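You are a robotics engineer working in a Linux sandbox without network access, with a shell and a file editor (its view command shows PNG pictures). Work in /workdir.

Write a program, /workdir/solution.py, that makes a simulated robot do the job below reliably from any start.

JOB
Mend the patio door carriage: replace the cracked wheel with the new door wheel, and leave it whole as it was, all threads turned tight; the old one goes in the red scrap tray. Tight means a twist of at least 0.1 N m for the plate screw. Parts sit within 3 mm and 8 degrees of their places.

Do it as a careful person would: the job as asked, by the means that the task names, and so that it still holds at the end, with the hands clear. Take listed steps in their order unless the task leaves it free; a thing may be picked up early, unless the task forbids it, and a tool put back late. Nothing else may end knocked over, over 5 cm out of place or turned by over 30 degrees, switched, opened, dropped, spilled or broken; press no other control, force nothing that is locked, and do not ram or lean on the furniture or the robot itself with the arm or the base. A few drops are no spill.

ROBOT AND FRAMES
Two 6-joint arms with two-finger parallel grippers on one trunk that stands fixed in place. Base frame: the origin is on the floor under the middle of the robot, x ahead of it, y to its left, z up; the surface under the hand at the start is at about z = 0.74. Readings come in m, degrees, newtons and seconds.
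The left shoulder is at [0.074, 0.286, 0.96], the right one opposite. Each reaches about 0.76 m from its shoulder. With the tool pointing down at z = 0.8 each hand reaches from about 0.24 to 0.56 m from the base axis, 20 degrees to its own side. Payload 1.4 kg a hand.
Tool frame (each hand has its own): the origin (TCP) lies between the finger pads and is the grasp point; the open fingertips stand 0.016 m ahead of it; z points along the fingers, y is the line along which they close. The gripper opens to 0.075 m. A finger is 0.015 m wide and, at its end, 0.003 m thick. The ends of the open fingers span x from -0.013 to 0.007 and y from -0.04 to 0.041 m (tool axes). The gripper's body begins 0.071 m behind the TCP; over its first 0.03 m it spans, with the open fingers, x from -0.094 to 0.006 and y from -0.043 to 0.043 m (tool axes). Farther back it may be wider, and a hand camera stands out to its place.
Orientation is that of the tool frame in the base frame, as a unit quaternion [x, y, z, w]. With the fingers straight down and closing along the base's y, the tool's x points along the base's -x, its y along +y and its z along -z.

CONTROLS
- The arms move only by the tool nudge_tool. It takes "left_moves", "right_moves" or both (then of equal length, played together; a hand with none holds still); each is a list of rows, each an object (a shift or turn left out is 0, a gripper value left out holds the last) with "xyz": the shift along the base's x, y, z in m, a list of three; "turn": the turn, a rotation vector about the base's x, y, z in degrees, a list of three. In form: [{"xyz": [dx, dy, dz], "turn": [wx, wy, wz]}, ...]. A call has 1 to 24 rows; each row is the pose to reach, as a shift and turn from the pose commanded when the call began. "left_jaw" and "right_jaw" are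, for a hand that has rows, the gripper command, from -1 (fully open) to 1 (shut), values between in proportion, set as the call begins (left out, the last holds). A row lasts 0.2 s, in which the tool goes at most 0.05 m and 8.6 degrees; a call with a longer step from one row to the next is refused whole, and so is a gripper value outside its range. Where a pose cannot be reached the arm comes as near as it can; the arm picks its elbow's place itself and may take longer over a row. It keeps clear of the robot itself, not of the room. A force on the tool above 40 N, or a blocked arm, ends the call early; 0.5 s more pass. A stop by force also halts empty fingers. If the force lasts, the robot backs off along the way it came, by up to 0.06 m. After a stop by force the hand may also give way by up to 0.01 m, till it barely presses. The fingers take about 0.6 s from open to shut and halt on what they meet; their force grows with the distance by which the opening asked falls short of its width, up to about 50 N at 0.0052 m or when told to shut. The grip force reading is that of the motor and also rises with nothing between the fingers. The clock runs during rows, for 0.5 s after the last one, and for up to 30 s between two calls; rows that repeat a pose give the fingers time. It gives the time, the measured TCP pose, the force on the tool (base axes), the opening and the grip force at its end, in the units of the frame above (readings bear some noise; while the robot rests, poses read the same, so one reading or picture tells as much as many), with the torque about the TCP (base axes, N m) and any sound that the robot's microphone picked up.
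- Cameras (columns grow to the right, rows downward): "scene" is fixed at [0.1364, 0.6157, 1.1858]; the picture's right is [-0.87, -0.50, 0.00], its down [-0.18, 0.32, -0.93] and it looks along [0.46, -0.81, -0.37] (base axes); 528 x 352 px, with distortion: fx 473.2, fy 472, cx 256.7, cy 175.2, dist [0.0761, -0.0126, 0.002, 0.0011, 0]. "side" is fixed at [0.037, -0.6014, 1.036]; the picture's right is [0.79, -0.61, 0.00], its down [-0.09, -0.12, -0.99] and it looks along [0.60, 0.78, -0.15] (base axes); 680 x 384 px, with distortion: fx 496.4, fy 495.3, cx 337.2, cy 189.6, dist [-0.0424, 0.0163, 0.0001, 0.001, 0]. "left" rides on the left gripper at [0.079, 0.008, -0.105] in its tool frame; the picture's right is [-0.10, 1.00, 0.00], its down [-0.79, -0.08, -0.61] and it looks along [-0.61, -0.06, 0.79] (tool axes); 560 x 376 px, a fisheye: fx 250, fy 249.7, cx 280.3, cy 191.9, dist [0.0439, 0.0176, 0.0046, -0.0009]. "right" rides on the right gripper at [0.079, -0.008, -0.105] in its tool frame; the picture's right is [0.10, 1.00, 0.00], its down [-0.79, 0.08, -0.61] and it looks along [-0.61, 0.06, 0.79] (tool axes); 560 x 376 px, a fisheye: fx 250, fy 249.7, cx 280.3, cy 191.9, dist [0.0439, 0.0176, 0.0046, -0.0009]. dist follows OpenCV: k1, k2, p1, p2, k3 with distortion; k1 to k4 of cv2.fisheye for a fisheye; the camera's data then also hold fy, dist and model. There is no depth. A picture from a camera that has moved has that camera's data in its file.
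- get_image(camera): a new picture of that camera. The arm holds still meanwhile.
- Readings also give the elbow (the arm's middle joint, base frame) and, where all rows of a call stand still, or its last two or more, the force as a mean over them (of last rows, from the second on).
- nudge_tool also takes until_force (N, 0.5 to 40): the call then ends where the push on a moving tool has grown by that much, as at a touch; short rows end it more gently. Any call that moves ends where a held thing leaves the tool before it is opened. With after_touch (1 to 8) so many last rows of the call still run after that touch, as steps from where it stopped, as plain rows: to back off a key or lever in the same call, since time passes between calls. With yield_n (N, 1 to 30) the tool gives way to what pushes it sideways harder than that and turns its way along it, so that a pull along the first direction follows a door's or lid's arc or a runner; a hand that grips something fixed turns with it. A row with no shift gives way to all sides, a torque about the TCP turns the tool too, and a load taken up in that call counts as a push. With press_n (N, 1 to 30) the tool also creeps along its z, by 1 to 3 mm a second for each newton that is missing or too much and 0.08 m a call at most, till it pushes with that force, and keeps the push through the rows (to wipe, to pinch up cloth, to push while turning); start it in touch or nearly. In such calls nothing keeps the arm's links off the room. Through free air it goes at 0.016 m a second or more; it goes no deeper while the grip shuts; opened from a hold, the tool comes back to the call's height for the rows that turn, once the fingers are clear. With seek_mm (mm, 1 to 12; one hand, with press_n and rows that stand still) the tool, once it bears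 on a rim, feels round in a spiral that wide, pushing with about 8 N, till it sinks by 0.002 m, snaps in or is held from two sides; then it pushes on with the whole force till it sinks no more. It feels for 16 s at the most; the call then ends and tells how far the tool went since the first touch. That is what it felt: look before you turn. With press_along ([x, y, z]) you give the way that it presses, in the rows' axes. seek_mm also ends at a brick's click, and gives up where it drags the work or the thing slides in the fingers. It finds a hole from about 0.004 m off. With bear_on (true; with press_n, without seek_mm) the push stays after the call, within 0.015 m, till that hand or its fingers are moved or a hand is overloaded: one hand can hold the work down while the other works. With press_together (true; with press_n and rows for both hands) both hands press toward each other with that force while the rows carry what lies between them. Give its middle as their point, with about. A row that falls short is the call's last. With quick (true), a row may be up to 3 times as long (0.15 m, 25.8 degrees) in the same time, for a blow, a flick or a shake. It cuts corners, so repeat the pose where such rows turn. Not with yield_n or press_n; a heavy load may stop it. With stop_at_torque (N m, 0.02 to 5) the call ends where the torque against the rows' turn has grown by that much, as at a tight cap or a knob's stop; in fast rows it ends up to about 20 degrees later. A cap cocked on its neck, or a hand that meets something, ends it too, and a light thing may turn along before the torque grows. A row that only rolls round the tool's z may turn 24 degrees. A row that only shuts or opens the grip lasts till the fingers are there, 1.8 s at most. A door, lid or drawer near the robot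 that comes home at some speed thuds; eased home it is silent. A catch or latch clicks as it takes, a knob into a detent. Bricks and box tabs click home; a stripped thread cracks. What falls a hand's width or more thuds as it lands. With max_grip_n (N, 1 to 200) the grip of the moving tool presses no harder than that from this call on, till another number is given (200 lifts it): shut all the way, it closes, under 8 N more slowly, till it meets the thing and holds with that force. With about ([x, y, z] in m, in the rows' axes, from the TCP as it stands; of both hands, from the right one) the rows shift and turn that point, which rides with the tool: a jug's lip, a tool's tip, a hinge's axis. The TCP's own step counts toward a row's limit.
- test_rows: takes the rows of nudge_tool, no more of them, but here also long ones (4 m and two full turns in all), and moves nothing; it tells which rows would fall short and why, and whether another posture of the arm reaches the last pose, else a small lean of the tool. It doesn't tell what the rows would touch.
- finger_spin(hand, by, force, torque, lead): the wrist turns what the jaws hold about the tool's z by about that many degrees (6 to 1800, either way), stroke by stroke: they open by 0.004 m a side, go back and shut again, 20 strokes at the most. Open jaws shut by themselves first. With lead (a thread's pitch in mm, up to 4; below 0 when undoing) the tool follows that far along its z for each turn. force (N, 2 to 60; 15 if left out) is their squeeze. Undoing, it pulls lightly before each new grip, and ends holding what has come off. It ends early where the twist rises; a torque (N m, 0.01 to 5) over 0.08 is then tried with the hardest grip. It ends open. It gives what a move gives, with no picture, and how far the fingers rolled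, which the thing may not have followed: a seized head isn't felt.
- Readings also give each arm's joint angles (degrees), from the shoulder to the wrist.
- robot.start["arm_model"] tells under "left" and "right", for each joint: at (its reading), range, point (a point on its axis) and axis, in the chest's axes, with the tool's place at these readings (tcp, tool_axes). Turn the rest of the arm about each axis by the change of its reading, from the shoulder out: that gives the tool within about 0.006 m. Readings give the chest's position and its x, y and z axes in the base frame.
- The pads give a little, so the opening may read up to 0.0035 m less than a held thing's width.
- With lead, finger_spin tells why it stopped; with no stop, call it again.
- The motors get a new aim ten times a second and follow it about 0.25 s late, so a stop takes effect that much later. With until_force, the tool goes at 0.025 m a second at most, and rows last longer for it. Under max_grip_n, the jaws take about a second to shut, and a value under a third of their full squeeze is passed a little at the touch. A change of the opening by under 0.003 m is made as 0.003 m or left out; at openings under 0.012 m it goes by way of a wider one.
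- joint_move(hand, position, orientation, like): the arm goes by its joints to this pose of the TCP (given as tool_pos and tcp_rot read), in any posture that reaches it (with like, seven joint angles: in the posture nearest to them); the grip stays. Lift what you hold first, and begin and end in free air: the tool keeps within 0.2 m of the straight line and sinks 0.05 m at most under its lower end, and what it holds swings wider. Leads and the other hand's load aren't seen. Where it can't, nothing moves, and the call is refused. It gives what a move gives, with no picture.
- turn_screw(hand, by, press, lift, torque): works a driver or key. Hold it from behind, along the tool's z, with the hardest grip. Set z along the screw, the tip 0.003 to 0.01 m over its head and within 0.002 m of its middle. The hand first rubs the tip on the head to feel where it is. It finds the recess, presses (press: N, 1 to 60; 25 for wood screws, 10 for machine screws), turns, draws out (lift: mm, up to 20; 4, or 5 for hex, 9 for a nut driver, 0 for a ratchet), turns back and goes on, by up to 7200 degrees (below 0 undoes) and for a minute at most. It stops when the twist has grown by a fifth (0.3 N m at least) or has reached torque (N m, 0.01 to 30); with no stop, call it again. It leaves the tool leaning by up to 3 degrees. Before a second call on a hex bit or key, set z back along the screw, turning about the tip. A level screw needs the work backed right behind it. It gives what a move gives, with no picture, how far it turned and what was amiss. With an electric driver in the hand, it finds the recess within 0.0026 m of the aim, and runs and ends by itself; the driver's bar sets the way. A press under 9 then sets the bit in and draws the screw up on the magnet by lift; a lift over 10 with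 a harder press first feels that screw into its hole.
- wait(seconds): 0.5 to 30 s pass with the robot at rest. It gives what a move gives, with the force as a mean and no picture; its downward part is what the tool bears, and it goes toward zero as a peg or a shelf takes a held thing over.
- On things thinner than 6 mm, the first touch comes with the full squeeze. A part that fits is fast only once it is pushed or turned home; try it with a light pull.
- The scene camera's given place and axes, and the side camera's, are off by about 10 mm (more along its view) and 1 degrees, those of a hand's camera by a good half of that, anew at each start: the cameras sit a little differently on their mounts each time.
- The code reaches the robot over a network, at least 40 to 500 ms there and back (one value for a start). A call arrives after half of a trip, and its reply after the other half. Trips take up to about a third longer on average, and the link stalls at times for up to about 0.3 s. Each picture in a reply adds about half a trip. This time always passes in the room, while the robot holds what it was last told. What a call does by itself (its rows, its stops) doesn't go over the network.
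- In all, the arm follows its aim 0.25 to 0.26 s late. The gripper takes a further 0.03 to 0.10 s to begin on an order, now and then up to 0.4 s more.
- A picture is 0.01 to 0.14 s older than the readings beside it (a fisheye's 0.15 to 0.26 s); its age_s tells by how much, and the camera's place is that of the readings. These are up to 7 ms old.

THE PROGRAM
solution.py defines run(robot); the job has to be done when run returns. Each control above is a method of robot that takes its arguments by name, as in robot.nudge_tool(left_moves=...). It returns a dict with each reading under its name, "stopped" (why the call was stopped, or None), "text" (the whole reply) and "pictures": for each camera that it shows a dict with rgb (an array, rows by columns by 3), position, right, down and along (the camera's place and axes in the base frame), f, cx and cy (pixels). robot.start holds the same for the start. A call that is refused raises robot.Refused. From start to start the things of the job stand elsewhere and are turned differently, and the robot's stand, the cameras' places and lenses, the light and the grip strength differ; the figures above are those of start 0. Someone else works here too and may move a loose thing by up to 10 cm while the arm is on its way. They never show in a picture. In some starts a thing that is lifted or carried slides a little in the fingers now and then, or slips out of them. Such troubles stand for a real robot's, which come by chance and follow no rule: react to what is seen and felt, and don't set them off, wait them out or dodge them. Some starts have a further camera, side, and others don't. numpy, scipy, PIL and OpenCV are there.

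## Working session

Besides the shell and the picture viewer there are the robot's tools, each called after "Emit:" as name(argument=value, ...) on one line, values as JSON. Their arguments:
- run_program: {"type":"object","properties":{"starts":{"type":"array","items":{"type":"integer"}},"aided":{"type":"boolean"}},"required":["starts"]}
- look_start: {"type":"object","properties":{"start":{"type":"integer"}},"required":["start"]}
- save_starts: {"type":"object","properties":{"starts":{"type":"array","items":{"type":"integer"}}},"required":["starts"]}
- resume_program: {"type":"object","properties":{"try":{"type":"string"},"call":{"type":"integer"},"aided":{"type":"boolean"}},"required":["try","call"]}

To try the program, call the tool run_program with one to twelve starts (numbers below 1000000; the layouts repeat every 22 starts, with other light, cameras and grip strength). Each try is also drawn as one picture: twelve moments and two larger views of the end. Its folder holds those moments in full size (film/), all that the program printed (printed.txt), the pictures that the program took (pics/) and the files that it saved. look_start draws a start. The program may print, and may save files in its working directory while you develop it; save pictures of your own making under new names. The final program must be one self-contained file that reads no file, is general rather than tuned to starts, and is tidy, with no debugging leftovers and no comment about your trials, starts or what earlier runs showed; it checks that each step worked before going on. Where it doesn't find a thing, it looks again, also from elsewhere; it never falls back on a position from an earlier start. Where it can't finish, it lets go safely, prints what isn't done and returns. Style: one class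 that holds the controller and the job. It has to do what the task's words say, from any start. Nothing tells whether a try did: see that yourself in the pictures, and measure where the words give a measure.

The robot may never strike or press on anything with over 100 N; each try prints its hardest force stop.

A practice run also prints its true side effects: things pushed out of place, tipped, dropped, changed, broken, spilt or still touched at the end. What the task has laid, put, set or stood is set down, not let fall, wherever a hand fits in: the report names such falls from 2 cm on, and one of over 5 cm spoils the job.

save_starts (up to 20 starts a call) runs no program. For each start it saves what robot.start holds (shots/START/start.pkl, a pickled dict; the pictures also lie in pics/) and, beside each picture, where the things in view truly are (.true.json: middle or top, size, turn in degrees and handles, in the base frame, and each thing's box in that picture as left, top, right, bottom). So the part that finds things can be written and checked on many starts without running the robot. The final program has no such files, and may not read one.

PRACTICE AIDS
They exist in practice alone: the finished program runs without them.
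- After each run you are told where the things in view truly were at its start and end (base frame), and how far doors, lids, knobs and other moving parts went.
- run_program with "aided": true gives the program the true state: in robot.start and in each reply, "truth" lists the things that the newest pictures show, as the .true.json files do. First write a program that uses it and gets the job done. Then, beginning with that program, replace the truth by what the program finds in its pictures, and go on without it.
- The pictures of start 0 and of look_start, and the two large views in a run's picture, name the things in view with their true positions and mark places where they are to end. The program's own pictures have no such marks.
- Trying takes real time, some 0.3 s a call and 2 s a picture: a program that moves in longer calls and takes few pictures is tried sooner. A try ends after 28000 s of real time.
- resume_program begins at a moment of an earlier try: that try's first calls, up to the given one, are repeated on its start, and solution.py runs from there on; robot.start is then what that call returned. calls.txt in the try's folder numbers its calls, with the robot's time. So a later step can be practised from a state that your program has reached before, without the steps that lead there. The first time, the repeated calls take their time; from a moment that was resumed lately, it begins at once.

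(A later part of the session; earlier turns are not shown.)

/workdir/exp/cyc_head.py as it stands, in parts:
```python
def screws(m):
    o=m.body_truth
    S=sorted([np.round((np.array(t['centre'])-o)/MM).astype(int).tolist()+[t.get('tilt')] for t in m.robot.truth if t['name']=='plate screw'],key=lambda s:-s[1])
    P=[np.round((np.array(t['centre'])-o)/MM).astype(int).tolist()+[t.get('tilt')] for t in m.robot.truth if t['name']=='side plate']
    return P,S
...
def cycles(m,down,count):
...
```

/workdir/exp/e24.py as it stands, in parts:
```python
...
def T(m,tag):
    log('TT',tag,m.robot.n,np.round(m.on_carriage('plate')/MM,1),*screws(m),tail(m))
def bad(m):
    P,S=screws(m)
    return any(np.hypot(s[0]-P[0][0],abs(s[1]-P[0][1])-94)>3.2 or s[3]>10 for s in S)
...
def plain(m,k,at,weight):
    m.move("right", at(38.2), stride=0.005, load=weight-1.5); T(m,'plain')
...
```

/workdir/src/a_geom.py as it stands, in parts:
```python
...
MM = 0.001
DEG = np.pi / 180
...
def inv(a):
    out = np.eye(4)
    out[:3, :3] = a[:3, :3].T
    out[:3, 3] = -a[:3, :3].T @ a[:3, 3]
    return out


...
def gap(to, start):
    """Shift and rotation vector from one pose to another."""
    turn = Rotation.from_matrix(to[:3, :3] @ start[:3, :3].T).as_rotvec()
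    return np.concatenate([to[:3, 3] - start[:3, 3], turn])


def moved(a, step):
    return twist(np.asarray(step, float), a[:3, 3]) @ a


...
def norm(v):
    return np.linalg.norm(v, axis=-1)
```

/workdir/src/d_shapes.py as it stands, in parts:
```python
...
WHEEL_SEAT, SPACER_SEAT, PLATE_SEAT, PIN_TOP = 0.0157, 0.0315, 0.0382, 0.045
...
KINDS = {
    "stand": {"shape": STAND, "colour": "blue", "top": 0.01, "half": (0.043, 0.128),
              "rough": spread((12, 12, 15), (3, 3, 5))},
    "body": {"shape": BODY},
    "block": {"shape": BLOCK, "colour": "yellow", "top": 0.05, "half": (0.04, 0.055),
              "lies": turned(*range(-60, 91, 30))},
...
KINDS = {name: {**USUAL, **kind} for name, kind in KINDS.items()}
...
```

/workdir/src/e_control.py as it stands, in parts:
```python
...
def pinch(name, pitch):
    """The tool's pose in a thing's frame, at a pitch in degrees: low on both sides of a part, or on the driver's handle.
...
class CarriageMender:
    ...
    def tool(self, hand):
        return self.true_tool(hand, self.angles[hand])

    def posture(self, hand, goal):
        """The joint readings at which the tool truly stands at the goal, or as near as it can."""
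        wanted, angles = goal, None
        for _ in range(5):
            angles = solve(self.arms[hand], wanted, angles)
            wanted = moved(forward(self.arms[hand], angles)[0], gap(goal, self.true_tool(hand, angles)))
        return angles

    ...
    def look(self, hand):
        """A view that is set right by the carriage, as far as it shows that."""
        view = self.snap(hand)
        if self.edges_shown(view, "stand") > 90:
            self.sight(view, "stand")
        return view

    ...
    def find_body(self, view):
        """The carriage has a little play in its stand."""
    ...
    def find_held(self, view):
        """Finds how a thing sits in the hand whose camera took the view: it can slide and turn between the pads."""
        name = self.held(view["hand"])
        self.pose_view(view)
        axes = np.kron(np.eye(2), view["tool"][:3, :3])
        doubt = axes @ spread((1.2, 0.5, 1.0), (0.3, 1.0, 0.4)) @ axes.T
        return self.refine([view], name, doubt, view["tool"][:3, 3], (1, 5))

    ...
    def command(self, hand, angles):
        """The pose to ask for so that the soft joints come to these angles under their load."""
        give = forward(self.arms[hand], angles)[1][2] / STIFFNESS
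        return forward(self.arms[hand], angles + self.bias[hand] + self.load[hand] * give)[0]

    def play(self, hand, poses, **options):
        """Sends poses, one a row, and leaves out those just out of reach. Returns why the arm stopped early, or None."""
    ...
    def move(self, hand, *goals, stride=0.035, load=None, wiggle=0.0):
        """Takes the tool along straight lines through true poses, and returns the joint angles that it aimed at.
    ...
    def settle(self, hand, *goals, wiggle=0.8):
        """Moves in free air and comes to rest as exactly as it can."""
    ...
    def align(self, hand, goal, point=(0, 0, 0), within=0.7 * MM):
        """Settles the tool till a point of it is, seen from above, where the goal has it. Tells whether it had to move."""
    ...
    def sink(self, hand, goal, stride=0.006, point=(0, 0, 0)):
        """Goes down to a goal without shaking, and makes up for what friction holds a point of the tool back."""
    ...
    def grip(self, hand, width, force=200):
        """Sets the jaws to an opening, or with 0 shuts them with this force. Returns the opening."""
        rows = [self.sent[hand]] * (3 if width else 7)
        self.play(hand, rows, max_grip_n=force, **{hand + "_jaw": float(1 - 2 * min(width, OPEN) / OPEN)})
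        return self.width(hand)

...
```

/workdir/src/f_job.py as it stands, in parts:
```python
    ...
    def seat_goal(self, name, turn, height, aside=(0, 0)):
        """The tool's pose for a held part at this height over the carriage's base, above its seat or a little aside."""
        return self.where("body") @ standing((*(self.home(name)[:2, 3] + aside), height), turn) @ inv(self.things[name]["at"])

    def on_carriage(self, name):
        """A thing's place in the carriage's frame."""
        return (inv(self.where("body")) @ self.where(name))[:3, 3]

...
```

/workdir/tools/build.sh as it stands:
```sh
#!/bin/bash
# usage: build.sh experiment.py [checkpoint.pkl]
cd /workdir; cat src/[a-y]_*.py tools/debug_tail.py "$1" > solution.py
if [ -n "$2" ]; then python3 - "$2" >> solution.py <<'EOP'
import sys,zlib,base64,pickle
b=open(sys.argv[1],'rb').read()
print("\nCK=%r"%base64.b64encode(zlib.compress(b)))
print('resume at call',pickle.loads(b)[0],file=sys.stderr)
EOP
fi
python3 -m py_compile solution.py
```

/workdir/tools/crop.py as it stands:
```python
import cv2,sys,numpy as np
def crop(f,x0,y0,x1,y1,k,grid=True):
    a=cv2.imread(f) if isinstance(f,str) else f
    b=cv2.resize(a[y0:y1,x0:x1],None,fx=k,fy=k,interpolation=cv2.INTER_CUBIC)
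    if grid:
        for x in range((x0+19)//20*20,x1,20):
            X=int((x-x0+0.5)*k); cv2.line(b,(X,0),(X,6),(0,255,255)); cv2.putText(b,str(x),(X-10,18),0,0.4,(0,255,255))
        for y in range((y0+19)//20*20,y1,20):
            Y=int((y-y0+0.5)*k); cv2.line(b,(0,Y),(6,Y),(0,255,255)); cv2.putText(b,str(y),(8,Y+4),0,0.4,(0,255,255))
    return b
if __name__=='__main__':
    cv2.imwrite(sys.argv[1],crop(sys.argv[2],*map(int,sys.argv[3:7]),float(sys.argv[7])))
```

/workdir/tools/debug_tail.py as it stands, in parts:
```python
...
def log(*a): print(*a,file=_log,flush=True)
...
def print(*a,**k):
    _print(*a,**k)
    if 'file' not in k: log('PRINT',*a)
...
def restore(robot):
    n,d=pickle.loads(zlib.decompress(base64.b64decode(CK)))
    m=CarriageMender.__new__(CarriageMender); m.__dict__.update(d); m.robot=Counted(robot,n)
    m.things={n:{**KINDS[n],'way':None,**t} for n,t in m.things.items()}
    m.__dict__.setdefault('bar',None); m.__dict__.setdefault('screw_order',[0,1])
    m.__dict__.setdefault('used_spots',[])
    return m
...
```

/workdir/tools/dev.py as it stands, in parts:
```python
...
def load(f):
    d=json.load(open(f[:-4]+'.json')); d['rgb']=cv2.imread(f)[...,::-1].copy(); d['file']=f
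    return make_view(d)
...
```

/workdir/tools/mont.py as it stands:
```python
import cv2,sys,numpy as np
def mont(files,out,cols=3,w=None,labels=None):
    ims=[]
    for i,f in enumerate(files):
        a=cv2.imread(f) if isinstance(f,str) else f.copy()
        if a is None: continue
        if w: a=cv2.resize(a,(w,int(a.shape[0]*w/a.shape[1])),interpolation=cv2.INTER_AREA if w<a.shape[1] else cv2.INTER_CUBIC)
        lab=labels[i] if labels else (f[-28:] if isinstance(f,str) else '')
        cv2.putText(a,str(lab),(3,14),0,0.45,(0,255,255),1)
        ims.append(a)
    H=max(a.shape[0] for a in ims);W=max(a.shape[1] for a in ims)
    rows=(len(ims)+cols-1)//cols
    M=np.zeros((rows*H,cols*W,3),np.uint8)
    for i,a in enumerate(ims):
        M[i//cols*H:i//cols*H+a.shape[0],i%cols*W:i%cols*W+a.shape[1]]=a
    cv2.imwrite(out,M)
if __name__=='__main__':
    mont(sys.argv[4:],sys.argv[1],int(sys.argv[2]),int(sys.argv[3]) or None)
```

```bash
cd /workdir; grep "^TT" runs/048_start40/log.txt | grep -v "TT up"
```

```text
TT light 7.0 253 [ 0.4  0.7 49.9] [[1, 0, 60, 0]] [[1, 93, 54, 0], [1, -95, 54, 0]] 
TT plain 254 [-1.1  0.3 38. ] [[-1, -1, 48, 0]] [[0, 94, 46, 0], [0, -94, 46, 0]] 
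TT light 6.9 259 [-0.6 -0.3 50.2] [[0, -2, 60, 0]] [[0, 93, 54, 0], [0, -95, 54, 0]] 
TT plain 260 [-1.5  0.2 40.1] [[-1, -1, 50, 0]] [[0, 94, 46, 0], [0, -94, 46, 0]] 
TT light 6.6 265 [-0.5  0.5 48.7] [[0, 0, 58, 0]] [[0, 94, 52, 0], [0, -94, 52, 0]] 
TT plain 266 [-0.8  0.1 38. ] [[-1, 0, 48, 0]] [[0, 94, 46, 0], [0, -94, 46, 0]] 
TT light 7.2 271 [ 0.5 -0.5 49.1] [[0, 0, 59, 0]] [[1, 94, 53, 0], [1, -94, 53, 0]] 
TT plain 272 [-1.1  0.9 39. ] [[-1, -1, 48, 0]] [[0, 94, 46, 0], [0, -94, 46, 0]] 
TT light 7.1 277 [-0.4  0.2 50. ] [[0, -1, 60, 0]] [[1, 93, 54, 0], [0, -95, 54, 0]] 
TT plain 278 [-1.1  0.1 37.7] [[-1, -1, 48, 0]] [[0, 94, 46, 0], [0, -94, 46, 0]] 
TT light 6.6 283 [ 0.3  0.3 51.1] [[1, -1, 61, 0]] [[1, 93, 55, 0], [2, -95, 56, 0]] 
TT plain 284 [-1.3 -0.1 40.4] [[-1, -1, 51, 0]] [[0, 94, 46, 0], [0, -94, 46, 0]] 
TT light 6.5 289 [-0.4 -0.1 49.5] [[0, -1, 59, 0]] [[1, 94, 54, 0], [0, -94, 53, 0]] 
TT plain 290 [-1.2  0.2 39.2] [[-1, -1, 49, 0]] [[0, 94, 46, 0], [0, -94, 46, 0]] 
TT light 6.8 296 [-0.8  0.4 49.8] [[-1, -1, 60, 0]] [[0, 93, 54, 0], [0, -95, 53, 0]] 
TT plain 297 [-0.8  0.1 38.2] [[-1, -1, 48, 0]] [[0, 94, 46, 0], [0, -94, 46, 0]] 
TT light 6.5 302 [ 0.1 -0.7 49. ] [[0, -1, 59, 0]] [[1, 93, 53, 0], [0, -95, 53, 0]] 
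TT plain 303 [-0.4 -0.3 39.6] [[-1, -1, 50, 0]] [[0, 94, 46, 0], [0, -94, 46, 0]] 
TT light 6.4 308 [ 0.1 -0.6 49.5] [[0, -2, 60, 0]] [[2, 93, 54, 0], [1, -95, 54, 0]] 
TT plain 309 [-1.1 -0.2 38.4] [[-1, -1, 48, 0]] [[0, 94, 46, 0], [0, -94, 46, 0]] 
TT light 7.3 314 [-0.2  0.2 49.6] [[0, -1, 60, 0]] [[0, 94, 54, 0], [0, -94, 53, 0]] 
TT plain 315 [-1.1 -0.4 38.8] [[-1, -1, 49, 0]] [[0, 94, 46, 0], [0, -94, 46, 0]] 
TT light 8.1 323 [ 1.1 -0.3 50.6] [[1, -2, 61, 0]] [[2, 93, 55, 0], [2, -95, 55, 0]] 
TT plain 324 [-0.7 -0.3 37.6] [[0, -1, 48, 0]] [[0, 94, 46, 0], [0, -94, 46, 0]] 
TT light 7.5 329 [ 0.5  0.7 50.4] [[0, 0, 60, 0]] [[0, 94, 55, 0], [1, -94, 54, 0]] 
TT plain 330 [-0.4 -1.1 38.2] [[-1, -1, 49, 0]] [[-1, 94, 46, 0], [-1, -94, 46, 0]] 
TT light 7.5 336 [-0.1  0.5 49.7] [[0, -1, 59, 0]] [[1, 94, 54, 0], [1, -94, 53, 0]] 
TT plain 337 [-0.6 -0.2 37.7] [[-1, -1, 48, 0]] [[0, 94, 46, 0], [0, -94, 46, 0]] 
TT light 7.2 344 [-0.6 -1.2 49.8] [[-1, -1, 60, 0]] [[1, 94, 54, 0], [0, -95, 54, 0]] 
TT plain 345 [-0.9 -0.8 38.5] [[-1, -1, 48, 0]] [[0, 94, 46, 0], [0, -94, 46, 0]] 
TT light 7.3 350 [-0.1 -0.5 51.5] [[0, 0, 62, 0]] [[1, 94, 56, 0], [0, -94, 55, 0]] 
TT plain 351 [-0.9 -0.1 37.8] [[-1, 0, 48, 0]] [[0, 94, 46, 0], [0, -94, 46, 0]] 
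TT light 7.5 357 [ 0.7  0.4 49.3] [[1, 0, 59, 0]] [[1, 94, 54, 0], [1, -94, 53, 0]] 
TT plain 358 [-0.9  0.8 38.2] [[-1, -1, 48, 0]] [[0, 94, 46, 0], [0, -94, 46, 0]] 
TT light 7.2 363 [-0.4  0.3 48.9] [[0, -1, 59, 0]] [[1, 94, 53, 0], [1, -94, 53, 0]] 
TT plain 364 [-0.6 -0.2 38.7] [[0, -1, 49, 0]] [[0, 94, 46, 0], [0, -94, 46, 0]] 
TT light 7.6 369 [ 0.3 -0.1 49.7] [[0, 0, 60, 0]] [[0, 94, 54, 0], [1, -94, 53, 0]] 
TT plain 370 [-0.8 -0.9 39.1] [[-1, -1, 49, 0]] [[0, 94, 46, 0], [0, -94, 46, 0]] 
TT light 6.7 378 [-0.7 -0.2 48.1] [[-1, 0, 58, 0]] [[0, 94, 52, 0], [-1, -94, 52, 0]] 
TT plain 379 [-0.7 -0.3 39.7] [[-1, -1, 50, 1]] [[0, 94, 46, 0], [-5, -98, 47, 1]] 
TT BAD at 19
```

```bash
cd /workdir && cat exp/cyc_head.py > exp/e24.py; cat >> exp/e24.py <<'EOF'
def run(robot):
    m=restore(robot); turn=m.turn; name='plate'; weight=2.7
    at=lambda h,a=(0,0):m.seat_goal(name,turn,h*MM,np.array(a)*MM)
    try:
        plain(m,0,at,weight)
        # bob with the plate still on the pins' shafts and chamfers
        for k in range(16):
            if bad(m): break
            m.move("right", at(45), stride=0.003, load=weight+1.5); T(m,'up')
            if bad(m): break
            m.move("right", at(40), stride=0.003, load=weight-1.5); T(m,'down')
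    except Exception: print(traceback.format_exc()[-600:])
EOF
tools/build.sh exp/e24.py runs/041_start40/ck_hover.pkl
```

```text
resume at call 252
```

Emit:
resume_program(try="runs/041_start40", call=252, aided=true)

```text
start 40: the program ran to its end; ended at 742 s after 33 calls; force stops 0; side effects: bog cover is still touched; picture: runs/049_start40/film.png
truly, at the start (base frame, m): door wheel middle [0.374, -0.301, 0.748], turned 32.0 degrees; door wheel middle [0.484, -0.19, 0.764], turned -90.0 degrees; side plate middle [0.49, -0.15, 0.788], turned -90.0 degrees; plate screw middle [0.49, -0.056, 0.782], turned -90.0 degrees; plate screw middle [0.49, -0.244, 0.782], turned -90.0 degrees; cracked wheel middle [0.484, -0.11, 0.764], turned -90.0 degrees; red scrap tray top [0.621, -0.002, 0.744], turned -3.0 degrees; electric cross screwdriver middle [0.597, -0.351, 0.899], turned -83.0 degrees; carriage body middle [0.49, -0.15, 0.767], turned -90.0 degrees; way bar (green end pushed in: it drives in; red: o middle [0.593, -0.352, 0.848], slid to 0.005 (shut -0.005, open 0.005); electric cross screwdriver shaft middle [0.598, -0.351, 0.795], turned to -0.0 degrees (shut 0.0, open 360.0); tool block middle [0.598, -0.351, 0.775], turned -83.0 degrees; scrap tray middle [0.621, -0.002, 0.754], turned -93.0 degrees
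truly, at the end (base frame, m): door wheel middle [0.483, -0.111, 0.764], turned 40.0 degrees; spacer ring middle [0.484, -0.11, 0.775], turned -90.0 degrees; door wheel middle [0.484, -0.19, 0.764], turned -90.0 degrees; spacer ring middle [0.484, -0.19, 0.775], turned -90.0 degrees; side plate middle [0.489, -0.151, 0.79], turned -90.0 degrees; plate screw middle [0.49, -0.056, 0.786], turned -11.0 degrees; plate screw middle [0.49, -0.244, 0.786], turned 156.0 degrees; cracked wheel middle [0.622, -0.002, 0.752], turned -73.0 degrees; red scrap tray top [0.621, -0.002, 0.744], turned -3.0 degrees; carriage body middle [0.49, -0.15, 0.767], turned -90.0 degrees; scrap tray middle [0.621, -0.002, 0.754], turned -93.0 degrees; electric cross screwdriver shaft middle [0.599, -0.351, 0.795], turned to 12046.2 degrees (shut 0.0, open 360.0); tool block middle [0.599, -0.351, 0.775], turned -82.0 degrees; way bar (green end pushed in: it drives in; red: o middle [0.605, -0.351, 0.848], slid to -0.005 (shut -0.005, open 0.005); electric cross screwdriver middle [0.601, -0.351, 0.899], turned -83.0 degrees; leaflet middle [0.806, -0.099, 0.873], turned -92.0 degrees
truly, parts that move: way bar (green end pushed in: it drives in; red: o slides from -5 (shut) to 5 (open) mm: 5 at the start, -5 to 5 on the way, -5 at the end; electric cross screwdriver shaft turns from 0 (shut) to 360 (open) degrees: -0 at the start, -0 to 12046.2 on the way, 12046.2 at the end
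```

```bash
cd /workdir; grep "^TT" $(ls -d runs/0*_start40 | tail -1)/log.txt
```

```text
TT plain 253 [-0.7  0.5 37.9] [[-1, 0, 48, 0]] [[0, 94, 46, 0], [0, -94, 46, 0]] 
TT up 254 [-0.1  0.1 42.3] [[0, 0, 52, 0]] [[0, 94, 46, 0], [0, -94, 46, 0]] 
TT down 255 [-1.1 -0.6 38.7] [[-1, -1, 48, 0]] [[0, 94, 46, 0], [0, -94, 46, 0]] 
TT up 256 [-0.6 -0.1 42.4] [[0, -1, 52, 0]] [[0, 94, 46, 0], [0, -94, 46, 0]] 
TT down 257 [-0.8 -0.6 38.4] [[-1, -1, 48, 0]] [[0, 94, 46, 0], [0, -94, 46, 0]] 
TT up 258 [-0.3 -0.7 42.6] [[0, -1, 52, 0]] [[0, 94, 46, 0], [0, -94, 46, 0]] 
TT down 259 [-1.  -0.5 39.6] [[-1, -1, 49, 0]] [[0, 94, 46, 0], [0, -94, 46, 0]] 
TT up 260 [-0.1  0.1 42.5] [[0, -1, 52, 0]] [[0, 94, 46, 0], [0, -94, 46, 0]] 
TT down 261 [-0.6 -0.6 40.6] [[-1, -1, 50, 0]] [[0, 94, 46, 0], [0, -94, 46, 0]] 
TT up 262 [-0.6  0.8 42.8] [[0, -1, 52, 0]] [[0, 94, 46, 0], [0, -95, 46, 0]] 
TT down 263 [-0.9 -0.3 39.3] [[-1, -1, 48, 0]] [[0, 94, 46, 0], [0, -94, 46, 0]] 
TT up 264 [-0.   0.1 42.5] [[0, -1, 52, 0]] [[0, 94, 46, 0], [0, -95, 46, 0]] 
TT down 265 [-1.  -0.6 39.5] [[-1, -1, 49, 0]] [[0, 94, 46, 0], [0, -94, 46, 0]] 
TT up 266 [-0.4  0.1 42.9] [[0, -1, 52, 0]] [[0, 94, 46, 0], [0, -95, 47, 0]] 
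TT down 267 [-1.  -0.4 39.9] [[-1, -1, 49, 0]] [[0, 94, 46, 0], [0, -95, 46, 0]] 
TT up 268 [ 0.7 -0.  44.1] [[1, -1, 53, 0]] [[0, 94, 47, 0], [0, -94, 48, 0]] 
TT down 269 [-0.8 -0.3 39.6] [[-1, -1, 49, 0]] [[-1, 93, 46, 0], [-1, -95, 46, 0]] 
TT up 270 [ 3.   1.2 45.8] [[3, 0, 56, 1]] [[2, 94, 50, 1], [2, -94, 49, 1]] 
TT down 271 [ 2.4  1.6 44.7] [[2, 0, 55, 1]] [[1, 94, 49, 1], [1, -94, 48, 1]] 
TT up 272 [ 2.4  0.9 46.8] [[3, 0, 56, 1]] [[2, 94, 50, 1], [1, -94, 50, 1]] 
TT down 273 [-1.  -0.3 39.7] [[-1, -1, 49, 0]] [[0, 94, 46, 0], [-1, -95, 46, 0]] 
TT up 274 [ 0.1  0.4 42.6] [[0, -1, 52, 0]] [[0, 94, 46, 0], [0, -95, 46, 0]] 
TT down 275 [-0.8 -0.5 38.9] [[-1, -1, 48, 0]] [[0, 94, 46, 0], [0, -94, 46, 0]] 
TT up 276 [-0.2 -0.3 43.1] [[0, -1, 52, 0]] [[0, 94, 46, 0], [0, -94, 46, 0]] 
TT down 277 [-0.2  0.  38.8] [[-1, -1, 48, 0]] [[0, 94, 46, 0], [0, -95, 46, 0]] 
TT up 278 [ 0.2  0.  42.7] [[0, 0, 52, 0]] [[0, 94, 46, 0], [0, -95, 46, 0]] 
TT down 279 [-1.  -0.3 39. ] [[-1, -1, 49, 0]] [[0, 94, 46, 0], [0, -95, 46, 0]] 
TT up 280 [ 0.3 -0.1 42.8] [[0, -1, 52, 0]] [[0, 94, 46, 0], [0, -95, 46, 0]] 
TT down 281 [-0.9  0.3 39.5] [[-1, -1, 49, 0]] [[0, 94, 46, 0], [0, -95, 46, 0]] 
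TT up 282 [-0.1 -0.4 42.7] [[0, -1, 52, 0]] [[0, 94, 46, 0], [0, -95, 46, 0]] 
TT down 283 [-0.8 -0.9 38.1] [[-1, -1, 48, 0]] [[0, 94, 46, 0], [0, -94, 46, 0]] 
TT up 284 [-0.4 -0.4 42.8] [[0, -1, 52, 0]] [[0, 94, 46, 0], [0, -94, 46, 0]] 
TT down 285 [-0.7 -0.7 40.4] [[-1, -1, 50, 0]] [[0, 94, 46, 0], [0, -94, 46, 0]] 
```

```bash
cd /workdir && cat exp/cyc_head.py > exp/e25.py; cat >> exp/e25.py <<'EOF'
def run(robot):
    m=restore(robot); turn=m.turn; name='plate'; weight=2.7
    try:
        for k,(a,yaw) in enumerate([((0,0),0.8),((0,0),-0.8),((0,1.5),0),((0,-1.5),0),((2,0),0),((-1.2,0),0),((0,0),1.5),((0,0),-1.5),((2,1.5),0),((2,-1.5),0)]*2):
            at=lambda h:m.seat_goal(name,turn+yaw*DEG,h*MM,np.array(a)*MM)
            m.align("right", at(49), m.things[name]["at"][:3, 3], 0.8*MM); T(m,'ready %s %s'%(a,yaw))
            plain(m,0,at,weight)
            if bad(m): break
            m.move("right", m.seat_goal(name, turn, PIN_TOP+0.008), stride=0.004, load=weight+1); m.load['right']=weight
            if bad(m): T(m,'BAD going up'); break
    except Exception: print(traceback.format_exc()[-600:])
EOF
tools/build.sh exp/e25.py runs/041_start40/ck_hover.pkl
```

```text
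resume at call 252
```

Emit:
resume_program(try="runs/041_start40", call=252, aided=true)

```text
start 40: the program ran to its end; ended at 674 s after 9 calls; force stops 0; side effects: bog cover is still touched; picture: runs/050_start40/film.png
truly, at the start (base frame, m): door wheel middle [0.374, -0.301, 0.748], turned 32.0 degrees; door wheel middle [0.484, -0.19, 0.764], turned -90.0 degrees; side plate middle [0.49, -0.15, 0.788], turned -90.0 degrees; plate screw middle [0.49, -0.056, 0.782], turned -90.0 degrees; plate screw middle [0.49, -0.244, 0.782], turned -90.0 degrees; cracked wheel middle [0.484, -0.11, 0.764], turned -90.0 degrees; red scrap tray top [0.621, -0.002, 0.744], turned -3.0 degrees; electric cross screwdriver middle [0.597, -0.351, 0.899], turned -83.0 degrees; carriage body middle [0.49, -0.15, 0.767], turned -90.0 degrees; way bar (green end pushed in: it drives in; red: o middle [0.593, -0.352, 0.848], slid to 0.005 (shut -0.005, open 0.005); electric cross screwdriver shaft middle [0.598, -0.351, 0.795], turned to -0.0 degrees (shut 0.0, open 360.0); tool block middle [0.598, -0.351, 0.775], turned -83.0 degrees; scrap tray middle [0.621, -0.002, 0.754], turned -93.0 degrees
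truly, at the end (base frame, m): door wheel middle [0.483, -0.111, 0.764], turned 41.0 degrees; spacer ring middle [0.484, -0.11, 0.775], turned -90.0 degrees; door wheel middle [0.484, -0.19, 0.764], turned -90.0 degrees; spacer ring middle [0.484, -0.19, 0.775], turned -90.0 degrees; side plate middle [0.489, -0.15, 0.788], turned -90.0 degrees; plate screw middle [0.492, -0.052, 0.789], turned -177.0 degrees; plate screw middle [0.49, -0.244, 0.786], turned 162.0 degrees; cracked wheel middle [0.622, -0.002, 0.752], turned -73.0 degrees; red scrap tray top [0.621, -0.002, 0.744], turned -3.0 degrees; carriage body middle [0.49, -0.15, 0.767], turned -90.0 degrees; scrap tray middle [0.621, -0.002, 0.754], turned -93.0 degrees; electric cross screwdriver shaft middle [0.599, -0.351, 0.795], turned to 12046.2 degrees (shut 0.0, open 360.0); tool block middle [0.599, -0.351, 0.775], turned -82.0 degrees; way bar (green end pushed in: it drives in; red: o middle [0.605, -0.351, 0.848], slid to -0.005 (shut -0.005, open 0.005); electric cross screwdriver middle [0.601, -0.351, 0.899], turned -83.0 degrees; leaflet middle [0.806, -0.099, 0.873], turned -92.0 degrees
truly, parts that move: way bar (green end pushed in: it drives in; red: o slides from -5 (shut) to 5 (open) mm: 5 at the start, -5 to 5 on the way, -5 at the end; electric cross screwdriver shaft turns from 0 (shut) to 360 (open) degrees: -0 at the start, -0 to 12046.2 on the way, 12046.2 at the end
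```

```bash
cd /workdir; grep "^TT" $(ls -d runs/0*_start40 | tail -1)/log.txt
```

```text
TT ready (0, 0) 0.8 252 [ 0.3  0.2 49.9] [[0, 0, 59, 0]] [[1, 93, 53, 0], [1, -95, 53, 0]] 
TT plain 253 [-0.7  0.3 38. ] [[-1, -1, 48, 0]] [[0, 94, 46, 0], [0, -94, 46, 0]] 
TT ready (0, 0) -0.8 257 [-0.6 -0.5 48.7] [[0, -1, 58, 0]] [[2, 93, 52, 0], [-2, -95, 52, 0]] 
TT plain 258 [-0.5 -0.6 38.9] [[-1, -1, 49, 0]] [[0, 94, 46, 0], [0, -94, 46, 0]] 
TT ready (0, 1.5) 0 260 [ 0.   1.7 48.2] [[0, 1, 58, 0]] [[0, 96, 52, 0], [1, -93, 51, 0]] 
TT plain 261 [-1.   1.3 38.5] [[-1, 0, 48, 0]] [[2, 98, 49, 63], [0, -94, 46, 0]] 
```

```bash
cd /workdir && cat >> exp/cyc_head.py <<'EOF'
def loosed(m,k,at,weight):
    for _ in range(4):
        m.align("right", at(47), m.things['plate']["at"][:3, 3], 0.8*MM)
        if norm(m.on_carriage('plate')[:2])<1.5*MM: break
        m.settle('right',at(49))
    P,S=screws(m); e=np.round(m.on_carriage('plate')/MM,1)
    m.grip('right',0.067); log('TT',k,e,P[0][:3],[s[:2] for s in S],'->','ok' if not bad(m) and screws(m)[0][0][2]<50 else screws(m))
    if not bad(m): regrip(m,at)
def regrip(m,at):
    m.load['right']=0.0; m.sink("right", at(38.2)); m.grip('right',0,40)
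    g=at(38.2); slip = gap(inv(m.tool('right')) @ g, np.eye(4)) * (1, 0, 1, 0, 1, 0)
    m.things['plate']['at']=moved(np.eye(4), slip) @ inv(pinch('plate',m.things['plate']['way'][1])); m.load['right']=2.7
EOF
cat exp/cyc_head.py > exp/e22.py; cat >> exp/e22.py <<'EOF'
SEED=4
def run(robot):
    cycles(restore(robot),loosed,40)
EOF
tools/build.sh exp/e22.py runs/041_start40/ck_hover.pkl
```

```text
resume at call 252
```

Emit:
resume_program(try="runs/041_start40", call=252, aided=true)

```text
start 40: the program ran to its end; ended at 663 s after 5 calls; force stops 0; side effects: none; picture: runs/051_start40/film.png
truly, at the start (base frame, m): door wheel middle [0.374, -0.301, 0.748], turned 32.0 degrees; door wheel middle [0.484, -0.19, 0.764], turned -90.0 degrees; side plate middle [0.49, -0.15, 0.788], turned -90.0 degrees; plate screw middle [0.49, -0.056, 0.782], turned -90.0 degrees; plate screw middle [0.49, -0.244, 0.782], turned -90.0 degrees; cracked wheel middle [0.484, -0.11, 0.764], turned -90.0 degrees; red scrap tray top [0.621, -0.002, 0.744], turned -3.0 degrees; electric cross screwdriver middle [0.597, -0.351, 0.899], turned -83.0 degrees; carriage body middle [0.49, -0.15, 0.767], turned -90.0 degrees; way bar (green end pushed in: it drives in; red: o middle [0.593, -0.352, 0.848], slid to 0.005 (shut -0.005, open 0.005); electric cross screwdriver shaft middle [0.598, -0.351, 0.795], turned to -0.0 degrees (shut 0.0, open 360.0); tool block middle [0.598, -0.351, 0.775], turned -83.0 degrees; scrap tray middle [0.621, -0.002, 0.754], turned -93.0 degrees
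truly, at the end (base frame, m): door wheel middle [0.483, -0.11, 0.764], turned 40.0 degrees; spacer ring middle [0.484, -0.11, 0.775], turned -90.0 degrees; door wheel middle [0.484, -0.19, 0.764], turned -90.0 degrees; spacer ring middle [0.484, -0.19, 0.775], turned -90.0 degrees; side plate middle [0.489, -0.15, 0.788], turned -90.0 degrees; plate screw middle [0.491, -0.058, 0.787], turned 177.0 degrees; plate screw middle [0.488, -0.247, 0.788], turned 179.0 degrees; cracked wheel middle [0.622, -0.002, 0.752], turned -73.0 degrees; red scrap tray top [0.621, -0.002, 0.744], turned -3.0 degrees; carriage body middle [0.49, -0.15, 0.767], turned -90.0 degrees; scrap tray middle [0.621, -0.002, 0.754], turned -93.0 degrees; electric cross screwdriver shaft middle [0.599, -0.351, 0.795], turned to 12046.2 degrees (shut 0.0, open 360.0); tool block middle [0.599, -0.351, 0.775], turned -82.0 degrees; way bar (green end pushed in: it drives in; red: o middle [0.605, -0.351, 0.848], slid to -0.005 (shut -0.005, open 0.005); electric cross screwdriver middle [0.601, -0.351, 0.899], turned -83.0 degrees; leaflet middle [0.806, -0.099, 0.873], turned -92.0 degrees
truly, parts that move: way bar (green end pushed in: it drives in; red: o slides from -5 (shut) to 5 (open) mm: 5 at the start, -5 to 5 on the way, -5 at the end; electric cross screwdriver shaft turns from 0 (shut) to 360 (open) degrees: -0 at the start, -0 to 12046.2 on the way, 12046.2 at the end
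```

```bash
cd /workdir; grep "^TT" $(ls -d runs/0*_start40 | tail -1)/log.txt | grep -v "TT up"
```

```text
TT 0 [ 1.1  0.1 47. ] [1, -1, 56] [[1, 93], [2, -95]] -> ([[-1, 0, 48, 0]], [[1, 92, 47, 38], [-2, -97, 48, 35]])
TT BAD at 0
```

```bash
cd /workdir && cat >> exp/cyc_head.py <<'EOF'
def quick_cycles(m,down,count,sigma=0.5):
    turn=m.turn; name='plate'; weight=KINDS[name]['weight']; rng=np.random.default_rng(SEED); n=0
    try:
        for k in range(count):
            aside=rng.normal(size=2)*sigma*MM; before=screws(m),np.round(m.on_carriage('plate')/MM,1)
            down(m,k,lambda h:m.seat_goal(name,turn,h*MM,aside),weight)
            if bad(m): log('SUM BAD at',k,before,screws(m)); break
            n+=screws(m)[0][0][2]<52
            m.move("right", m.seat_goal(name, turn, PIN_TOP+0.008,rng.normal(size=2)*MM), stride=0.004, load=weight+1); m.load['right']=weight
            if bad(m): log('SUM BAD going up',k,screws(m)); break
            if k%8==7: view = m.look("right"); m.find_body(view); m.find_held(view)
            m.align("right", m.seat_goal(name, turn, PIN_TOP + 0.005), m.things[name]["at"][:3, 3], 1.0*MM); T(m,'up')
    except Exception: print(traceback.format_exc()[-600:])
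    log('SUM good descents',n)
def fast(m,k,at,weight):
    m.load['right']=weight-10
    m.play('right',[m.command('right',m.posture('right',at(38.2)))]*2); T(m,'fast %s'%m.state['right_wrist_force'])
EOF
cat exp/cyc_head.py > exp/e26.py; cat >> exp/e26.py <<'EOF'
SEED=4
def run(robot):
    quick_cycles(restore(robot),fast,60)
EOF
tools/build.sh exp/e26.py runs/041_start40/ck_hover.pkl
```

```text
resume at call 252
```

Emit:
resume_program(try="runs/041_start40", call=252, aided=true)

```text
start 40: the program ran to its end; ended at 1018 s after 136 calls; force stops 0; side effects: bog cover is still touched; picture: runs/052_start40/film.png
truly, at the start (base frame, m): door wheel middle [0.374, -0.301, 0.748], turned 32.0 degrees; door wheel middle [0.484, -0.19, 0.764], turned -90.0 degrees; side plate middle [0.49, -0.15, 0.788], turned -90.0 degrees; plate screw middle [0.49, -0.056, 0.782], turned -90.0 degrees; plate screw middle [0.49, -0.244, 0.782], turned -90.0 degrees; cracked wheel middle [0.484, -0.11, 0.764], turned -90.0 degrees; red scrap tray top [0.621, -0.002, 0.744], turned -3.0 degrees; electric cross screwdriver middle [0.597, -0.351, 0.899], turned -83.0 degrees; carriage body middle [0.49, -0.15, 0.767], turned -90.0 degrees; way bar (green end pushed in: it drives in; red: o middle [0.593, -0.352, 0.848], slid to 0.005 (shut -0.005, open 0.005); electric cross screwdriver shaft middle [0.598, -0.351, 0.795], turned to -0.0 degrees (shut 0.0, open 360.0); tool block middle [0.598, -0.351, 0.775], turned -83.0 degrees; scrap tray middle [0.621, -0.002, 0.754], turned -93.0 degrees
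truly, at the end (base frame, m): door wheel middle [0.483, -0.11, 0.764], turned 40.0 degrees; spacer ring middle [0.484, -0.11, 0.775], turned -90.0 degrees; door wheel middle [0.484, -0.19, 0.764], turned -90.0 degrees; spacer ring middle [0.484, -0.19, 0.775], turned -90.0 degrees; side plate middle [0.49, -0.15, 0.8], turned -90.0 degrees; plate screw middle [0.49, -0.057, 0.794], turned 62.0 degrees; plate screw middle [0.491, -0.245, 0.794], turned -160.0 degrees; cracked wheel middle [0.622, -0.002, 0.752], turned -73.0 degrees; red scrap tray top [0.621, -0.002, 0.744], turned -3.0 degrees; carriage body middle [0.49, -0.15, 0.767], turned -90.0 degrees; scrap tray middle [0.621, -0.002, 0.754], turned -93.0 degrees; electric cross screwdriver shaft middle [0.599, -0.351, 0.795], turned to 12046.2 degrees (shut 0.0, open 360.0); tool block middle [0.599, -0.351, 0.775], turned -82.0 degrees; way bar (green end pushed in: it drives in; red: o middle [0.605, -0.351, 0.848], slid to -0.005 (shut -0.005, open 0.005); electric cross screwdriver middle [0.601, -0.351, 0.899], turned -83.0 degrees; leaflet middle [0.806, -0.099, 0.873], turned -92.0 degrees
truly, parts that move: way bar (green end pushed in: it drives in; red: o slides from -5 (shut) to 5 (open) mm: 5 at the start, -5 to 5 on the way, -5 at the end; electric cross screwdriver shaft turns from 0 (shut) to 360 (open) degrees: -0 at the start, -0 to 12046.2 on the way, 12046.2 at the end
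```

```bash
cd /workdir; f=$(ls -d runs/0*_start40 | tail -1)/log.txt; grep "^SUM" $f; grep "^TT" $f | tail -6
```

```text
SUM good descents 0
TT fast [0.6, -0.9, -3.4] 382 [ 1.6  0.1 54.6] [[0, 0, 61, 0]] [[0, 93, 55, 0], [0, -95, 55, 0]] 
TT up 384 [-0.5  0.  50.2] [[-1, 0, 60, 0]] [[0, 93, 54, 0], [0, -95, 54, 0]] 
TT fast [-0.1, 0.4, -2.9] 384 [ 0.8  0.7 53.2] [[-1, 0, 60, 0]] [[0, 93, 54, 0], [0, -95, 54, 0]] 
TT up 386 [-0.1  0.2 49.4] [[-1, 0, 59, 0]] [[0, 94, 53, 0], [0, -94, 52, 0]] 
TT fast [0.3, 0.6, -3.2] 386 [ 1.2  0.8 52.4] [[-1, 0, 59, 0]] [[0, 94, 53, 0], [0, -94, 52, 0]] 
TT up 388 [ 0.1 -0.6 50.7] [[0, 0, 60, 0]] [[0, 93, 54, 0], [1, -95, 54, 0]] 
```

```bash
cd /workdir && cat >> exp/cyc_head.py <<'EOF'
def fast(m,k,at,weight):
    m.move("right", at(38.2), stride=0.03, load=weight-7); T(m,'fast %s'%m.state['right_wrist_force'])
    if k==0 and screws(m)[0][0][2]>56: raise Exception('no descent')
EOF
cat exp/cyc_head.py > exp/e26.py; cat >> exp/e26.py <<'EOF'
SEED=4
def run(robot):
    quick_cycles(restore(robot),fast,50)
EOF
tools/build.sh exp/e26.py runs/041_start40/ck_hover.pkl
```

```text
resume at call 252
```

Emit:
resume_program(try="runs/041_start40", call=252, aided=true)

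```text
start 40: the program ran to its end; ended at 817 s after 52 calls; force stops 0; side effects: bog cover is still touched; picture: runs/053_start40/film.png
truly, at the start (base frame, m): door wheel middle [0.374, -0.301, 0.748], turned 32.0 degrees; door wheel middle [0.484, -0.19, 0.764], turned -90.0 degrees; side plate middle [0.49, -0.15, 0.788], turned -90.0 degrees; plate screw middle [0.49, -0.056, 0.782], turned -90.0 degrees; plate screw middle [0.49, -0.244, 0.782], turned -90.0 degrees; cracked wheel middle [0.484, -0.11, 0.764], turned -90.0 degrees; red scrap tray top [0.621, -0.002, 0.744], turned -3.0 degrees; electric cross screwdriver middle [0.597, -0.351, 0.899], turned -83.0 degrees; carriage body middle [0.49, -0.15, 0.767], turned -90.0 degrees; way bar (green end pushed in: it drives in; red: o middle [0.593, -0.352, 0.848], slid to 0.005 (shut -0.005, open 0.005); electric cross screwdriver shaft middle [0.598, -0.351, 0.795], turned to -0.0 degrees (shut 0.0, open 360.0); tool block middle [0.598, -0.351, 0.775], turned -83.0 degrees; scrap tray middle [0.621, -0.002, 0.754], turned -93.0 degrees
truly, at the end (base frame, m): door wheel middle [0.483, -0.111, 0.764], turned 40.0 degrees; spacer ring middle [0.484, -0.111, 0.775], turned -90.0 degrees; door wheel middle [0.484, -0.19, 0.764], turned -90.0 degrees; spacer ring middle [0.484, -0.19, 0.775], turned -90.0 degrees; side plate middle [0.489, -0.151, 0.788], turned -90.0 degrees; plate screw middle [0.49, -0.056, 0.786], turned 14.0 degrees; plate screw middle [0.49, -0.244, 0.786], turned 175.0 degrees; cracked wheel middle [0.622, -0.002, 0.752], turned -73.0 degrees; red scrap tray top [0.621, -0.002, 0.744], turned -3.0 degrees; carriage body middle [0.49, -0.15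, 0.767], turned -90.0 degrees; scrap tray middle [0.621, -0.002, 0.754], turned -93.0 degrees; electric cross screwdriver shaft middle [0.599, -0.351, 0.795], turned to 12046.2 degrees (shut 0.0, open 360.0); tool block middle [0.599, -0.351, 0.775], turned -82.0 degrees; way bar (green end pushed in: it drives in; red: o middle [0.605, -0.351, 0.848], slid to -0.005 (shut -0.005, open 0.005); electric cross screwdriver middle [0.601, -0.351, 0.899], turned -83.0 degrees; leaflet middle [0.806, -0.099, 0.873], turned -92.0 degrees
truly, parts that move: way bar (green end pushed in: it drives in; red: o slides from -5 (shut) to 5 (open) mm: 5 at the start, -5 to 5 on the way, -5 at the end; electric cross screwdriver shaft turns from 0 (shut) to 360 (open) degrees: -0 at the start, -0 to 12046.2 on the way, 12046.2 at the end
```

```bash
cd /workdir; f=$(ls -d runs/0*_start40 | tail -1)/log.txt; grep "^SUM" $f; grep "^TT" $f | tail -6
```

```text
SUM BAD at 14 (([[0, -1, 60, 1]], [[1, 94, 55, 1], [0, -94, 53, 1]]), array([-0.2, -0.2, 49.8])) ([[-1, -1, 48, 0]], [[0, 94, 46, 17], [0, -94, 46, 0]])
SUM good descents 4
TT up 297 [ 0.5  0.3 50.6] [[1, -1, 60, 1]] [[1, 94, 55, 1], [1, -94, 54, 1]] 
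TT fast [0.5, 0.4, 8.0] 298 [-2.5 -1.9 43.7] [[-3, -2, 54, 1]] [[-3, 93, 48, 1], [-3, -96, 48, 1]] 
TT up 300 [-0.2 -0.6 49.4] [[0, -1, 59, 0]] [[1, 93, 54, 0], [1, -95, 53, 0]] 
TT fast [-2.6, 0.1, 5.3] 301 [-3.2 -2.5 43.7] [[-3, -3, 54, 0]] [[-3, 92, 48, 0], [-3, -96, 48, 0]] 
TT up 303 [-0.2 -0.2 49.8] [[0, -1, 60, 1]] [[1, 94, 55, 1], [0, -94, 53, 1]] 
TT fast [-1.5, -1.5, 2.3] 304 [-1.1  0.3 37.2] [[-1, -1, 48, 0]] [[0, 94, 46, 17], [0, -94, 46, 0]] 
```

```bash
cd /workdir && cat tools/dev.py; python3 - <<'EOF'
import pickle,cv2,numpy as np
ims=[]
for f in ('runs/039_start40/v_253.pkl','runs/039_start40/v_263.pkl'):
    v,_=pickle.load(open(f,'rb')); ims.append(cv2.resize(np.asarray(v['rgb'])[:,:,::-1],None,fx=1.7,fy=1.7,interpolation=cv2.INTER_CUBIC))
cv2.imwrite('tmp.png',np.vstack(ims))
EOF
```

```text
import sys,glob,json,pickle,time,os
_fs=sorted(glob.glob('/workdir/src/[a-y]_*.py'))
exec(''.join(open(f).read() for f in _fs))
np.set_printoptions(precision=4,suppress=True,linewidth=170)
sys.path.insert(0,'/workdir/tools')
from mont import mont
from crop import crop
def load(f):
    d=json.load(open(f[:-4]+'.json')); d['rgb']=cv2.imread(f)[...,::-1].copy(); d['file']=f
    return make_view(d)
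def draw(view,items,k=3,roi=None,pad=15,col=(0,255,0)):
    pts=[project(view,apply(at,visible_edges(view,sh,at)[0])) for sh,at in items]
    allp=np.vstack(pts+[np.zeros((0,2))])
    H,W=view['rgb'].shape[:2]
    if roi is None:
        roi=(0,0,W,H) if not len(allp) else (int(max(0,allp[:,0].min()-pad)),int(max(0,allp[:,1].min()-pad)),int(min(W,allp[:,0].max()+pad)),int(min(H,allp[:,1].max()+pad)))
    if k>20: k=min(k/(roi[2]-roi[0]),0.75*k/(roi[3]-roi[1]))
    b=crop(np.ascontiguousarray(view['rgb'][...,::-1]),*roi,k)
    for i,p in enumerate(pts):
        for u in p:
            cv2.circle(b,tuple(np.round(((u-roi[:2]+0.5)*k-0.5)*16).astype(int).tolist()),16,[col,(255,0,255),(0,255,255),(255,255,0)][i%4],-1,cv2.LINE_AA,4)
    return b
def fmt(g): return np.round(np.r_[g[:3]/MM,g[3:]/DEG],2)
def bundle(make,D,views,ats,free,iters=6,doubt=None,reach=2,shared=False,quiet=False):
    """refine dims D[free] and per-view (or shared) poses"""
    D=dict(D); ats=[a.copy() for a in ats]
    nv=1 if shared else len(views)
    P=np.linalg.inv(spread(20,10) if doubt is None else doubt)
    for it in range(iters):
        sh=make(D); shs=[make({**D,k:D[k]+1e-7}) for k in free]
        n=len(free)+6*nv; H=np.zeros((n,n)); g=np.zeros(n); res=[]
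        for i,(v,at) in enumerate(zip(views,ats)):
            j=0 if shared else i
            eye=v['pose'][:3,3]; le=apply(inv(at),eye)
            E=edge_points(sh,le); pts=apply(at,E[:,:3]); keep=in_sight(v,pts)&~hidden(eye,pts,sh,at)
            if keep.sum()<3: continue
            pts=pts[keep]; u=project(v,pts); t=unit(project(v,pts+1e-5*E[keep,3:]@at[:3,:3].T)-u); nn=t[:,::-1]*(1,-1)
            off,w=find_edges(v,u,nn,reach); w=w/(1+(off/(0.4*reach))**2)**2
            J=np.zeros((len(u),n))
            for a,s2 in enumerate(shs):
                E2=edge_points(s2,le)
                if len(E2)==len(E): J[:,a]=((project(v,apply(at,E2[keep,:3]))-u)*nn).sum(1)/1e-7
            for a in range(6):
                J[:,len(free)+6*j+a]=((project(v,apply(twist(1e-6*np.eye(6)[a],at[:3,3]),pts))-u)*nn).sum(1)/1e-6
            H+=J.T@(J*w[:,None]); g+=J.T@(w*off); res.append((w*off**2).sum()/w.sum())
        for j in range(nv): H[len(free)+6*j:len(free)+6*j+6,len(free)+6*j:len(free)+6*j+6]+=P
        H[np.arange(len(free)),np.arange(len(free))]+=1/.005**2
        x=np.linalg.solve(H,g)
        for a,k in enumerate(free): D[k]+=x[a]
        for i in range(len(views)):
            j=0 if shared else i
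            ats[i]=moved(ats[i],x[len(free)+6*j:len(free)+6*j+6])
    sd=np.sqrt(np.diag(np.linalg.inv(H)))
    if not quiet: print('rms',round(float(np.sqrt(np.mean(res))),3),' '.join(f'{k}={D[k]*1000:.2f}({sd[a]*1000:.2f})' for a,k in enumerate(free)))
    return D,ats
def layout(s):
    th={}
    for k in (s,s+22,s-22):
        for f in glob.glob(f'/workdir/shots/{k}/pics/*.true.json'):
            for t in json.load(open(f))['things']:
                n=t['name']
                if n=='door wheel' and t['centre'][2]<0.755: n='new'
                th[n]=t
    return th
def mender(d):
    m=CarriageMender.__new__(CarriageMender); m.__dict__.update(d); m.things={n:{**KINDS[n],'way':None,**t} for n,t in m.things.items()}; m.__dict__.setdefault('used_spots',[]); return m
def kept(f):
    v,d=pickle.load(open(f,'rb')); v['image']=cv2.GaussianBlur(np.asarray(v['rgb'],np.float32),(0,0),0.6); m=mender(d); m.pose_view(v); return v,m
def ck(f): return mender(pickle.load(open(f,'rb'))[1])
def log(*a): print(*a)
def log_view(*a): pass
```

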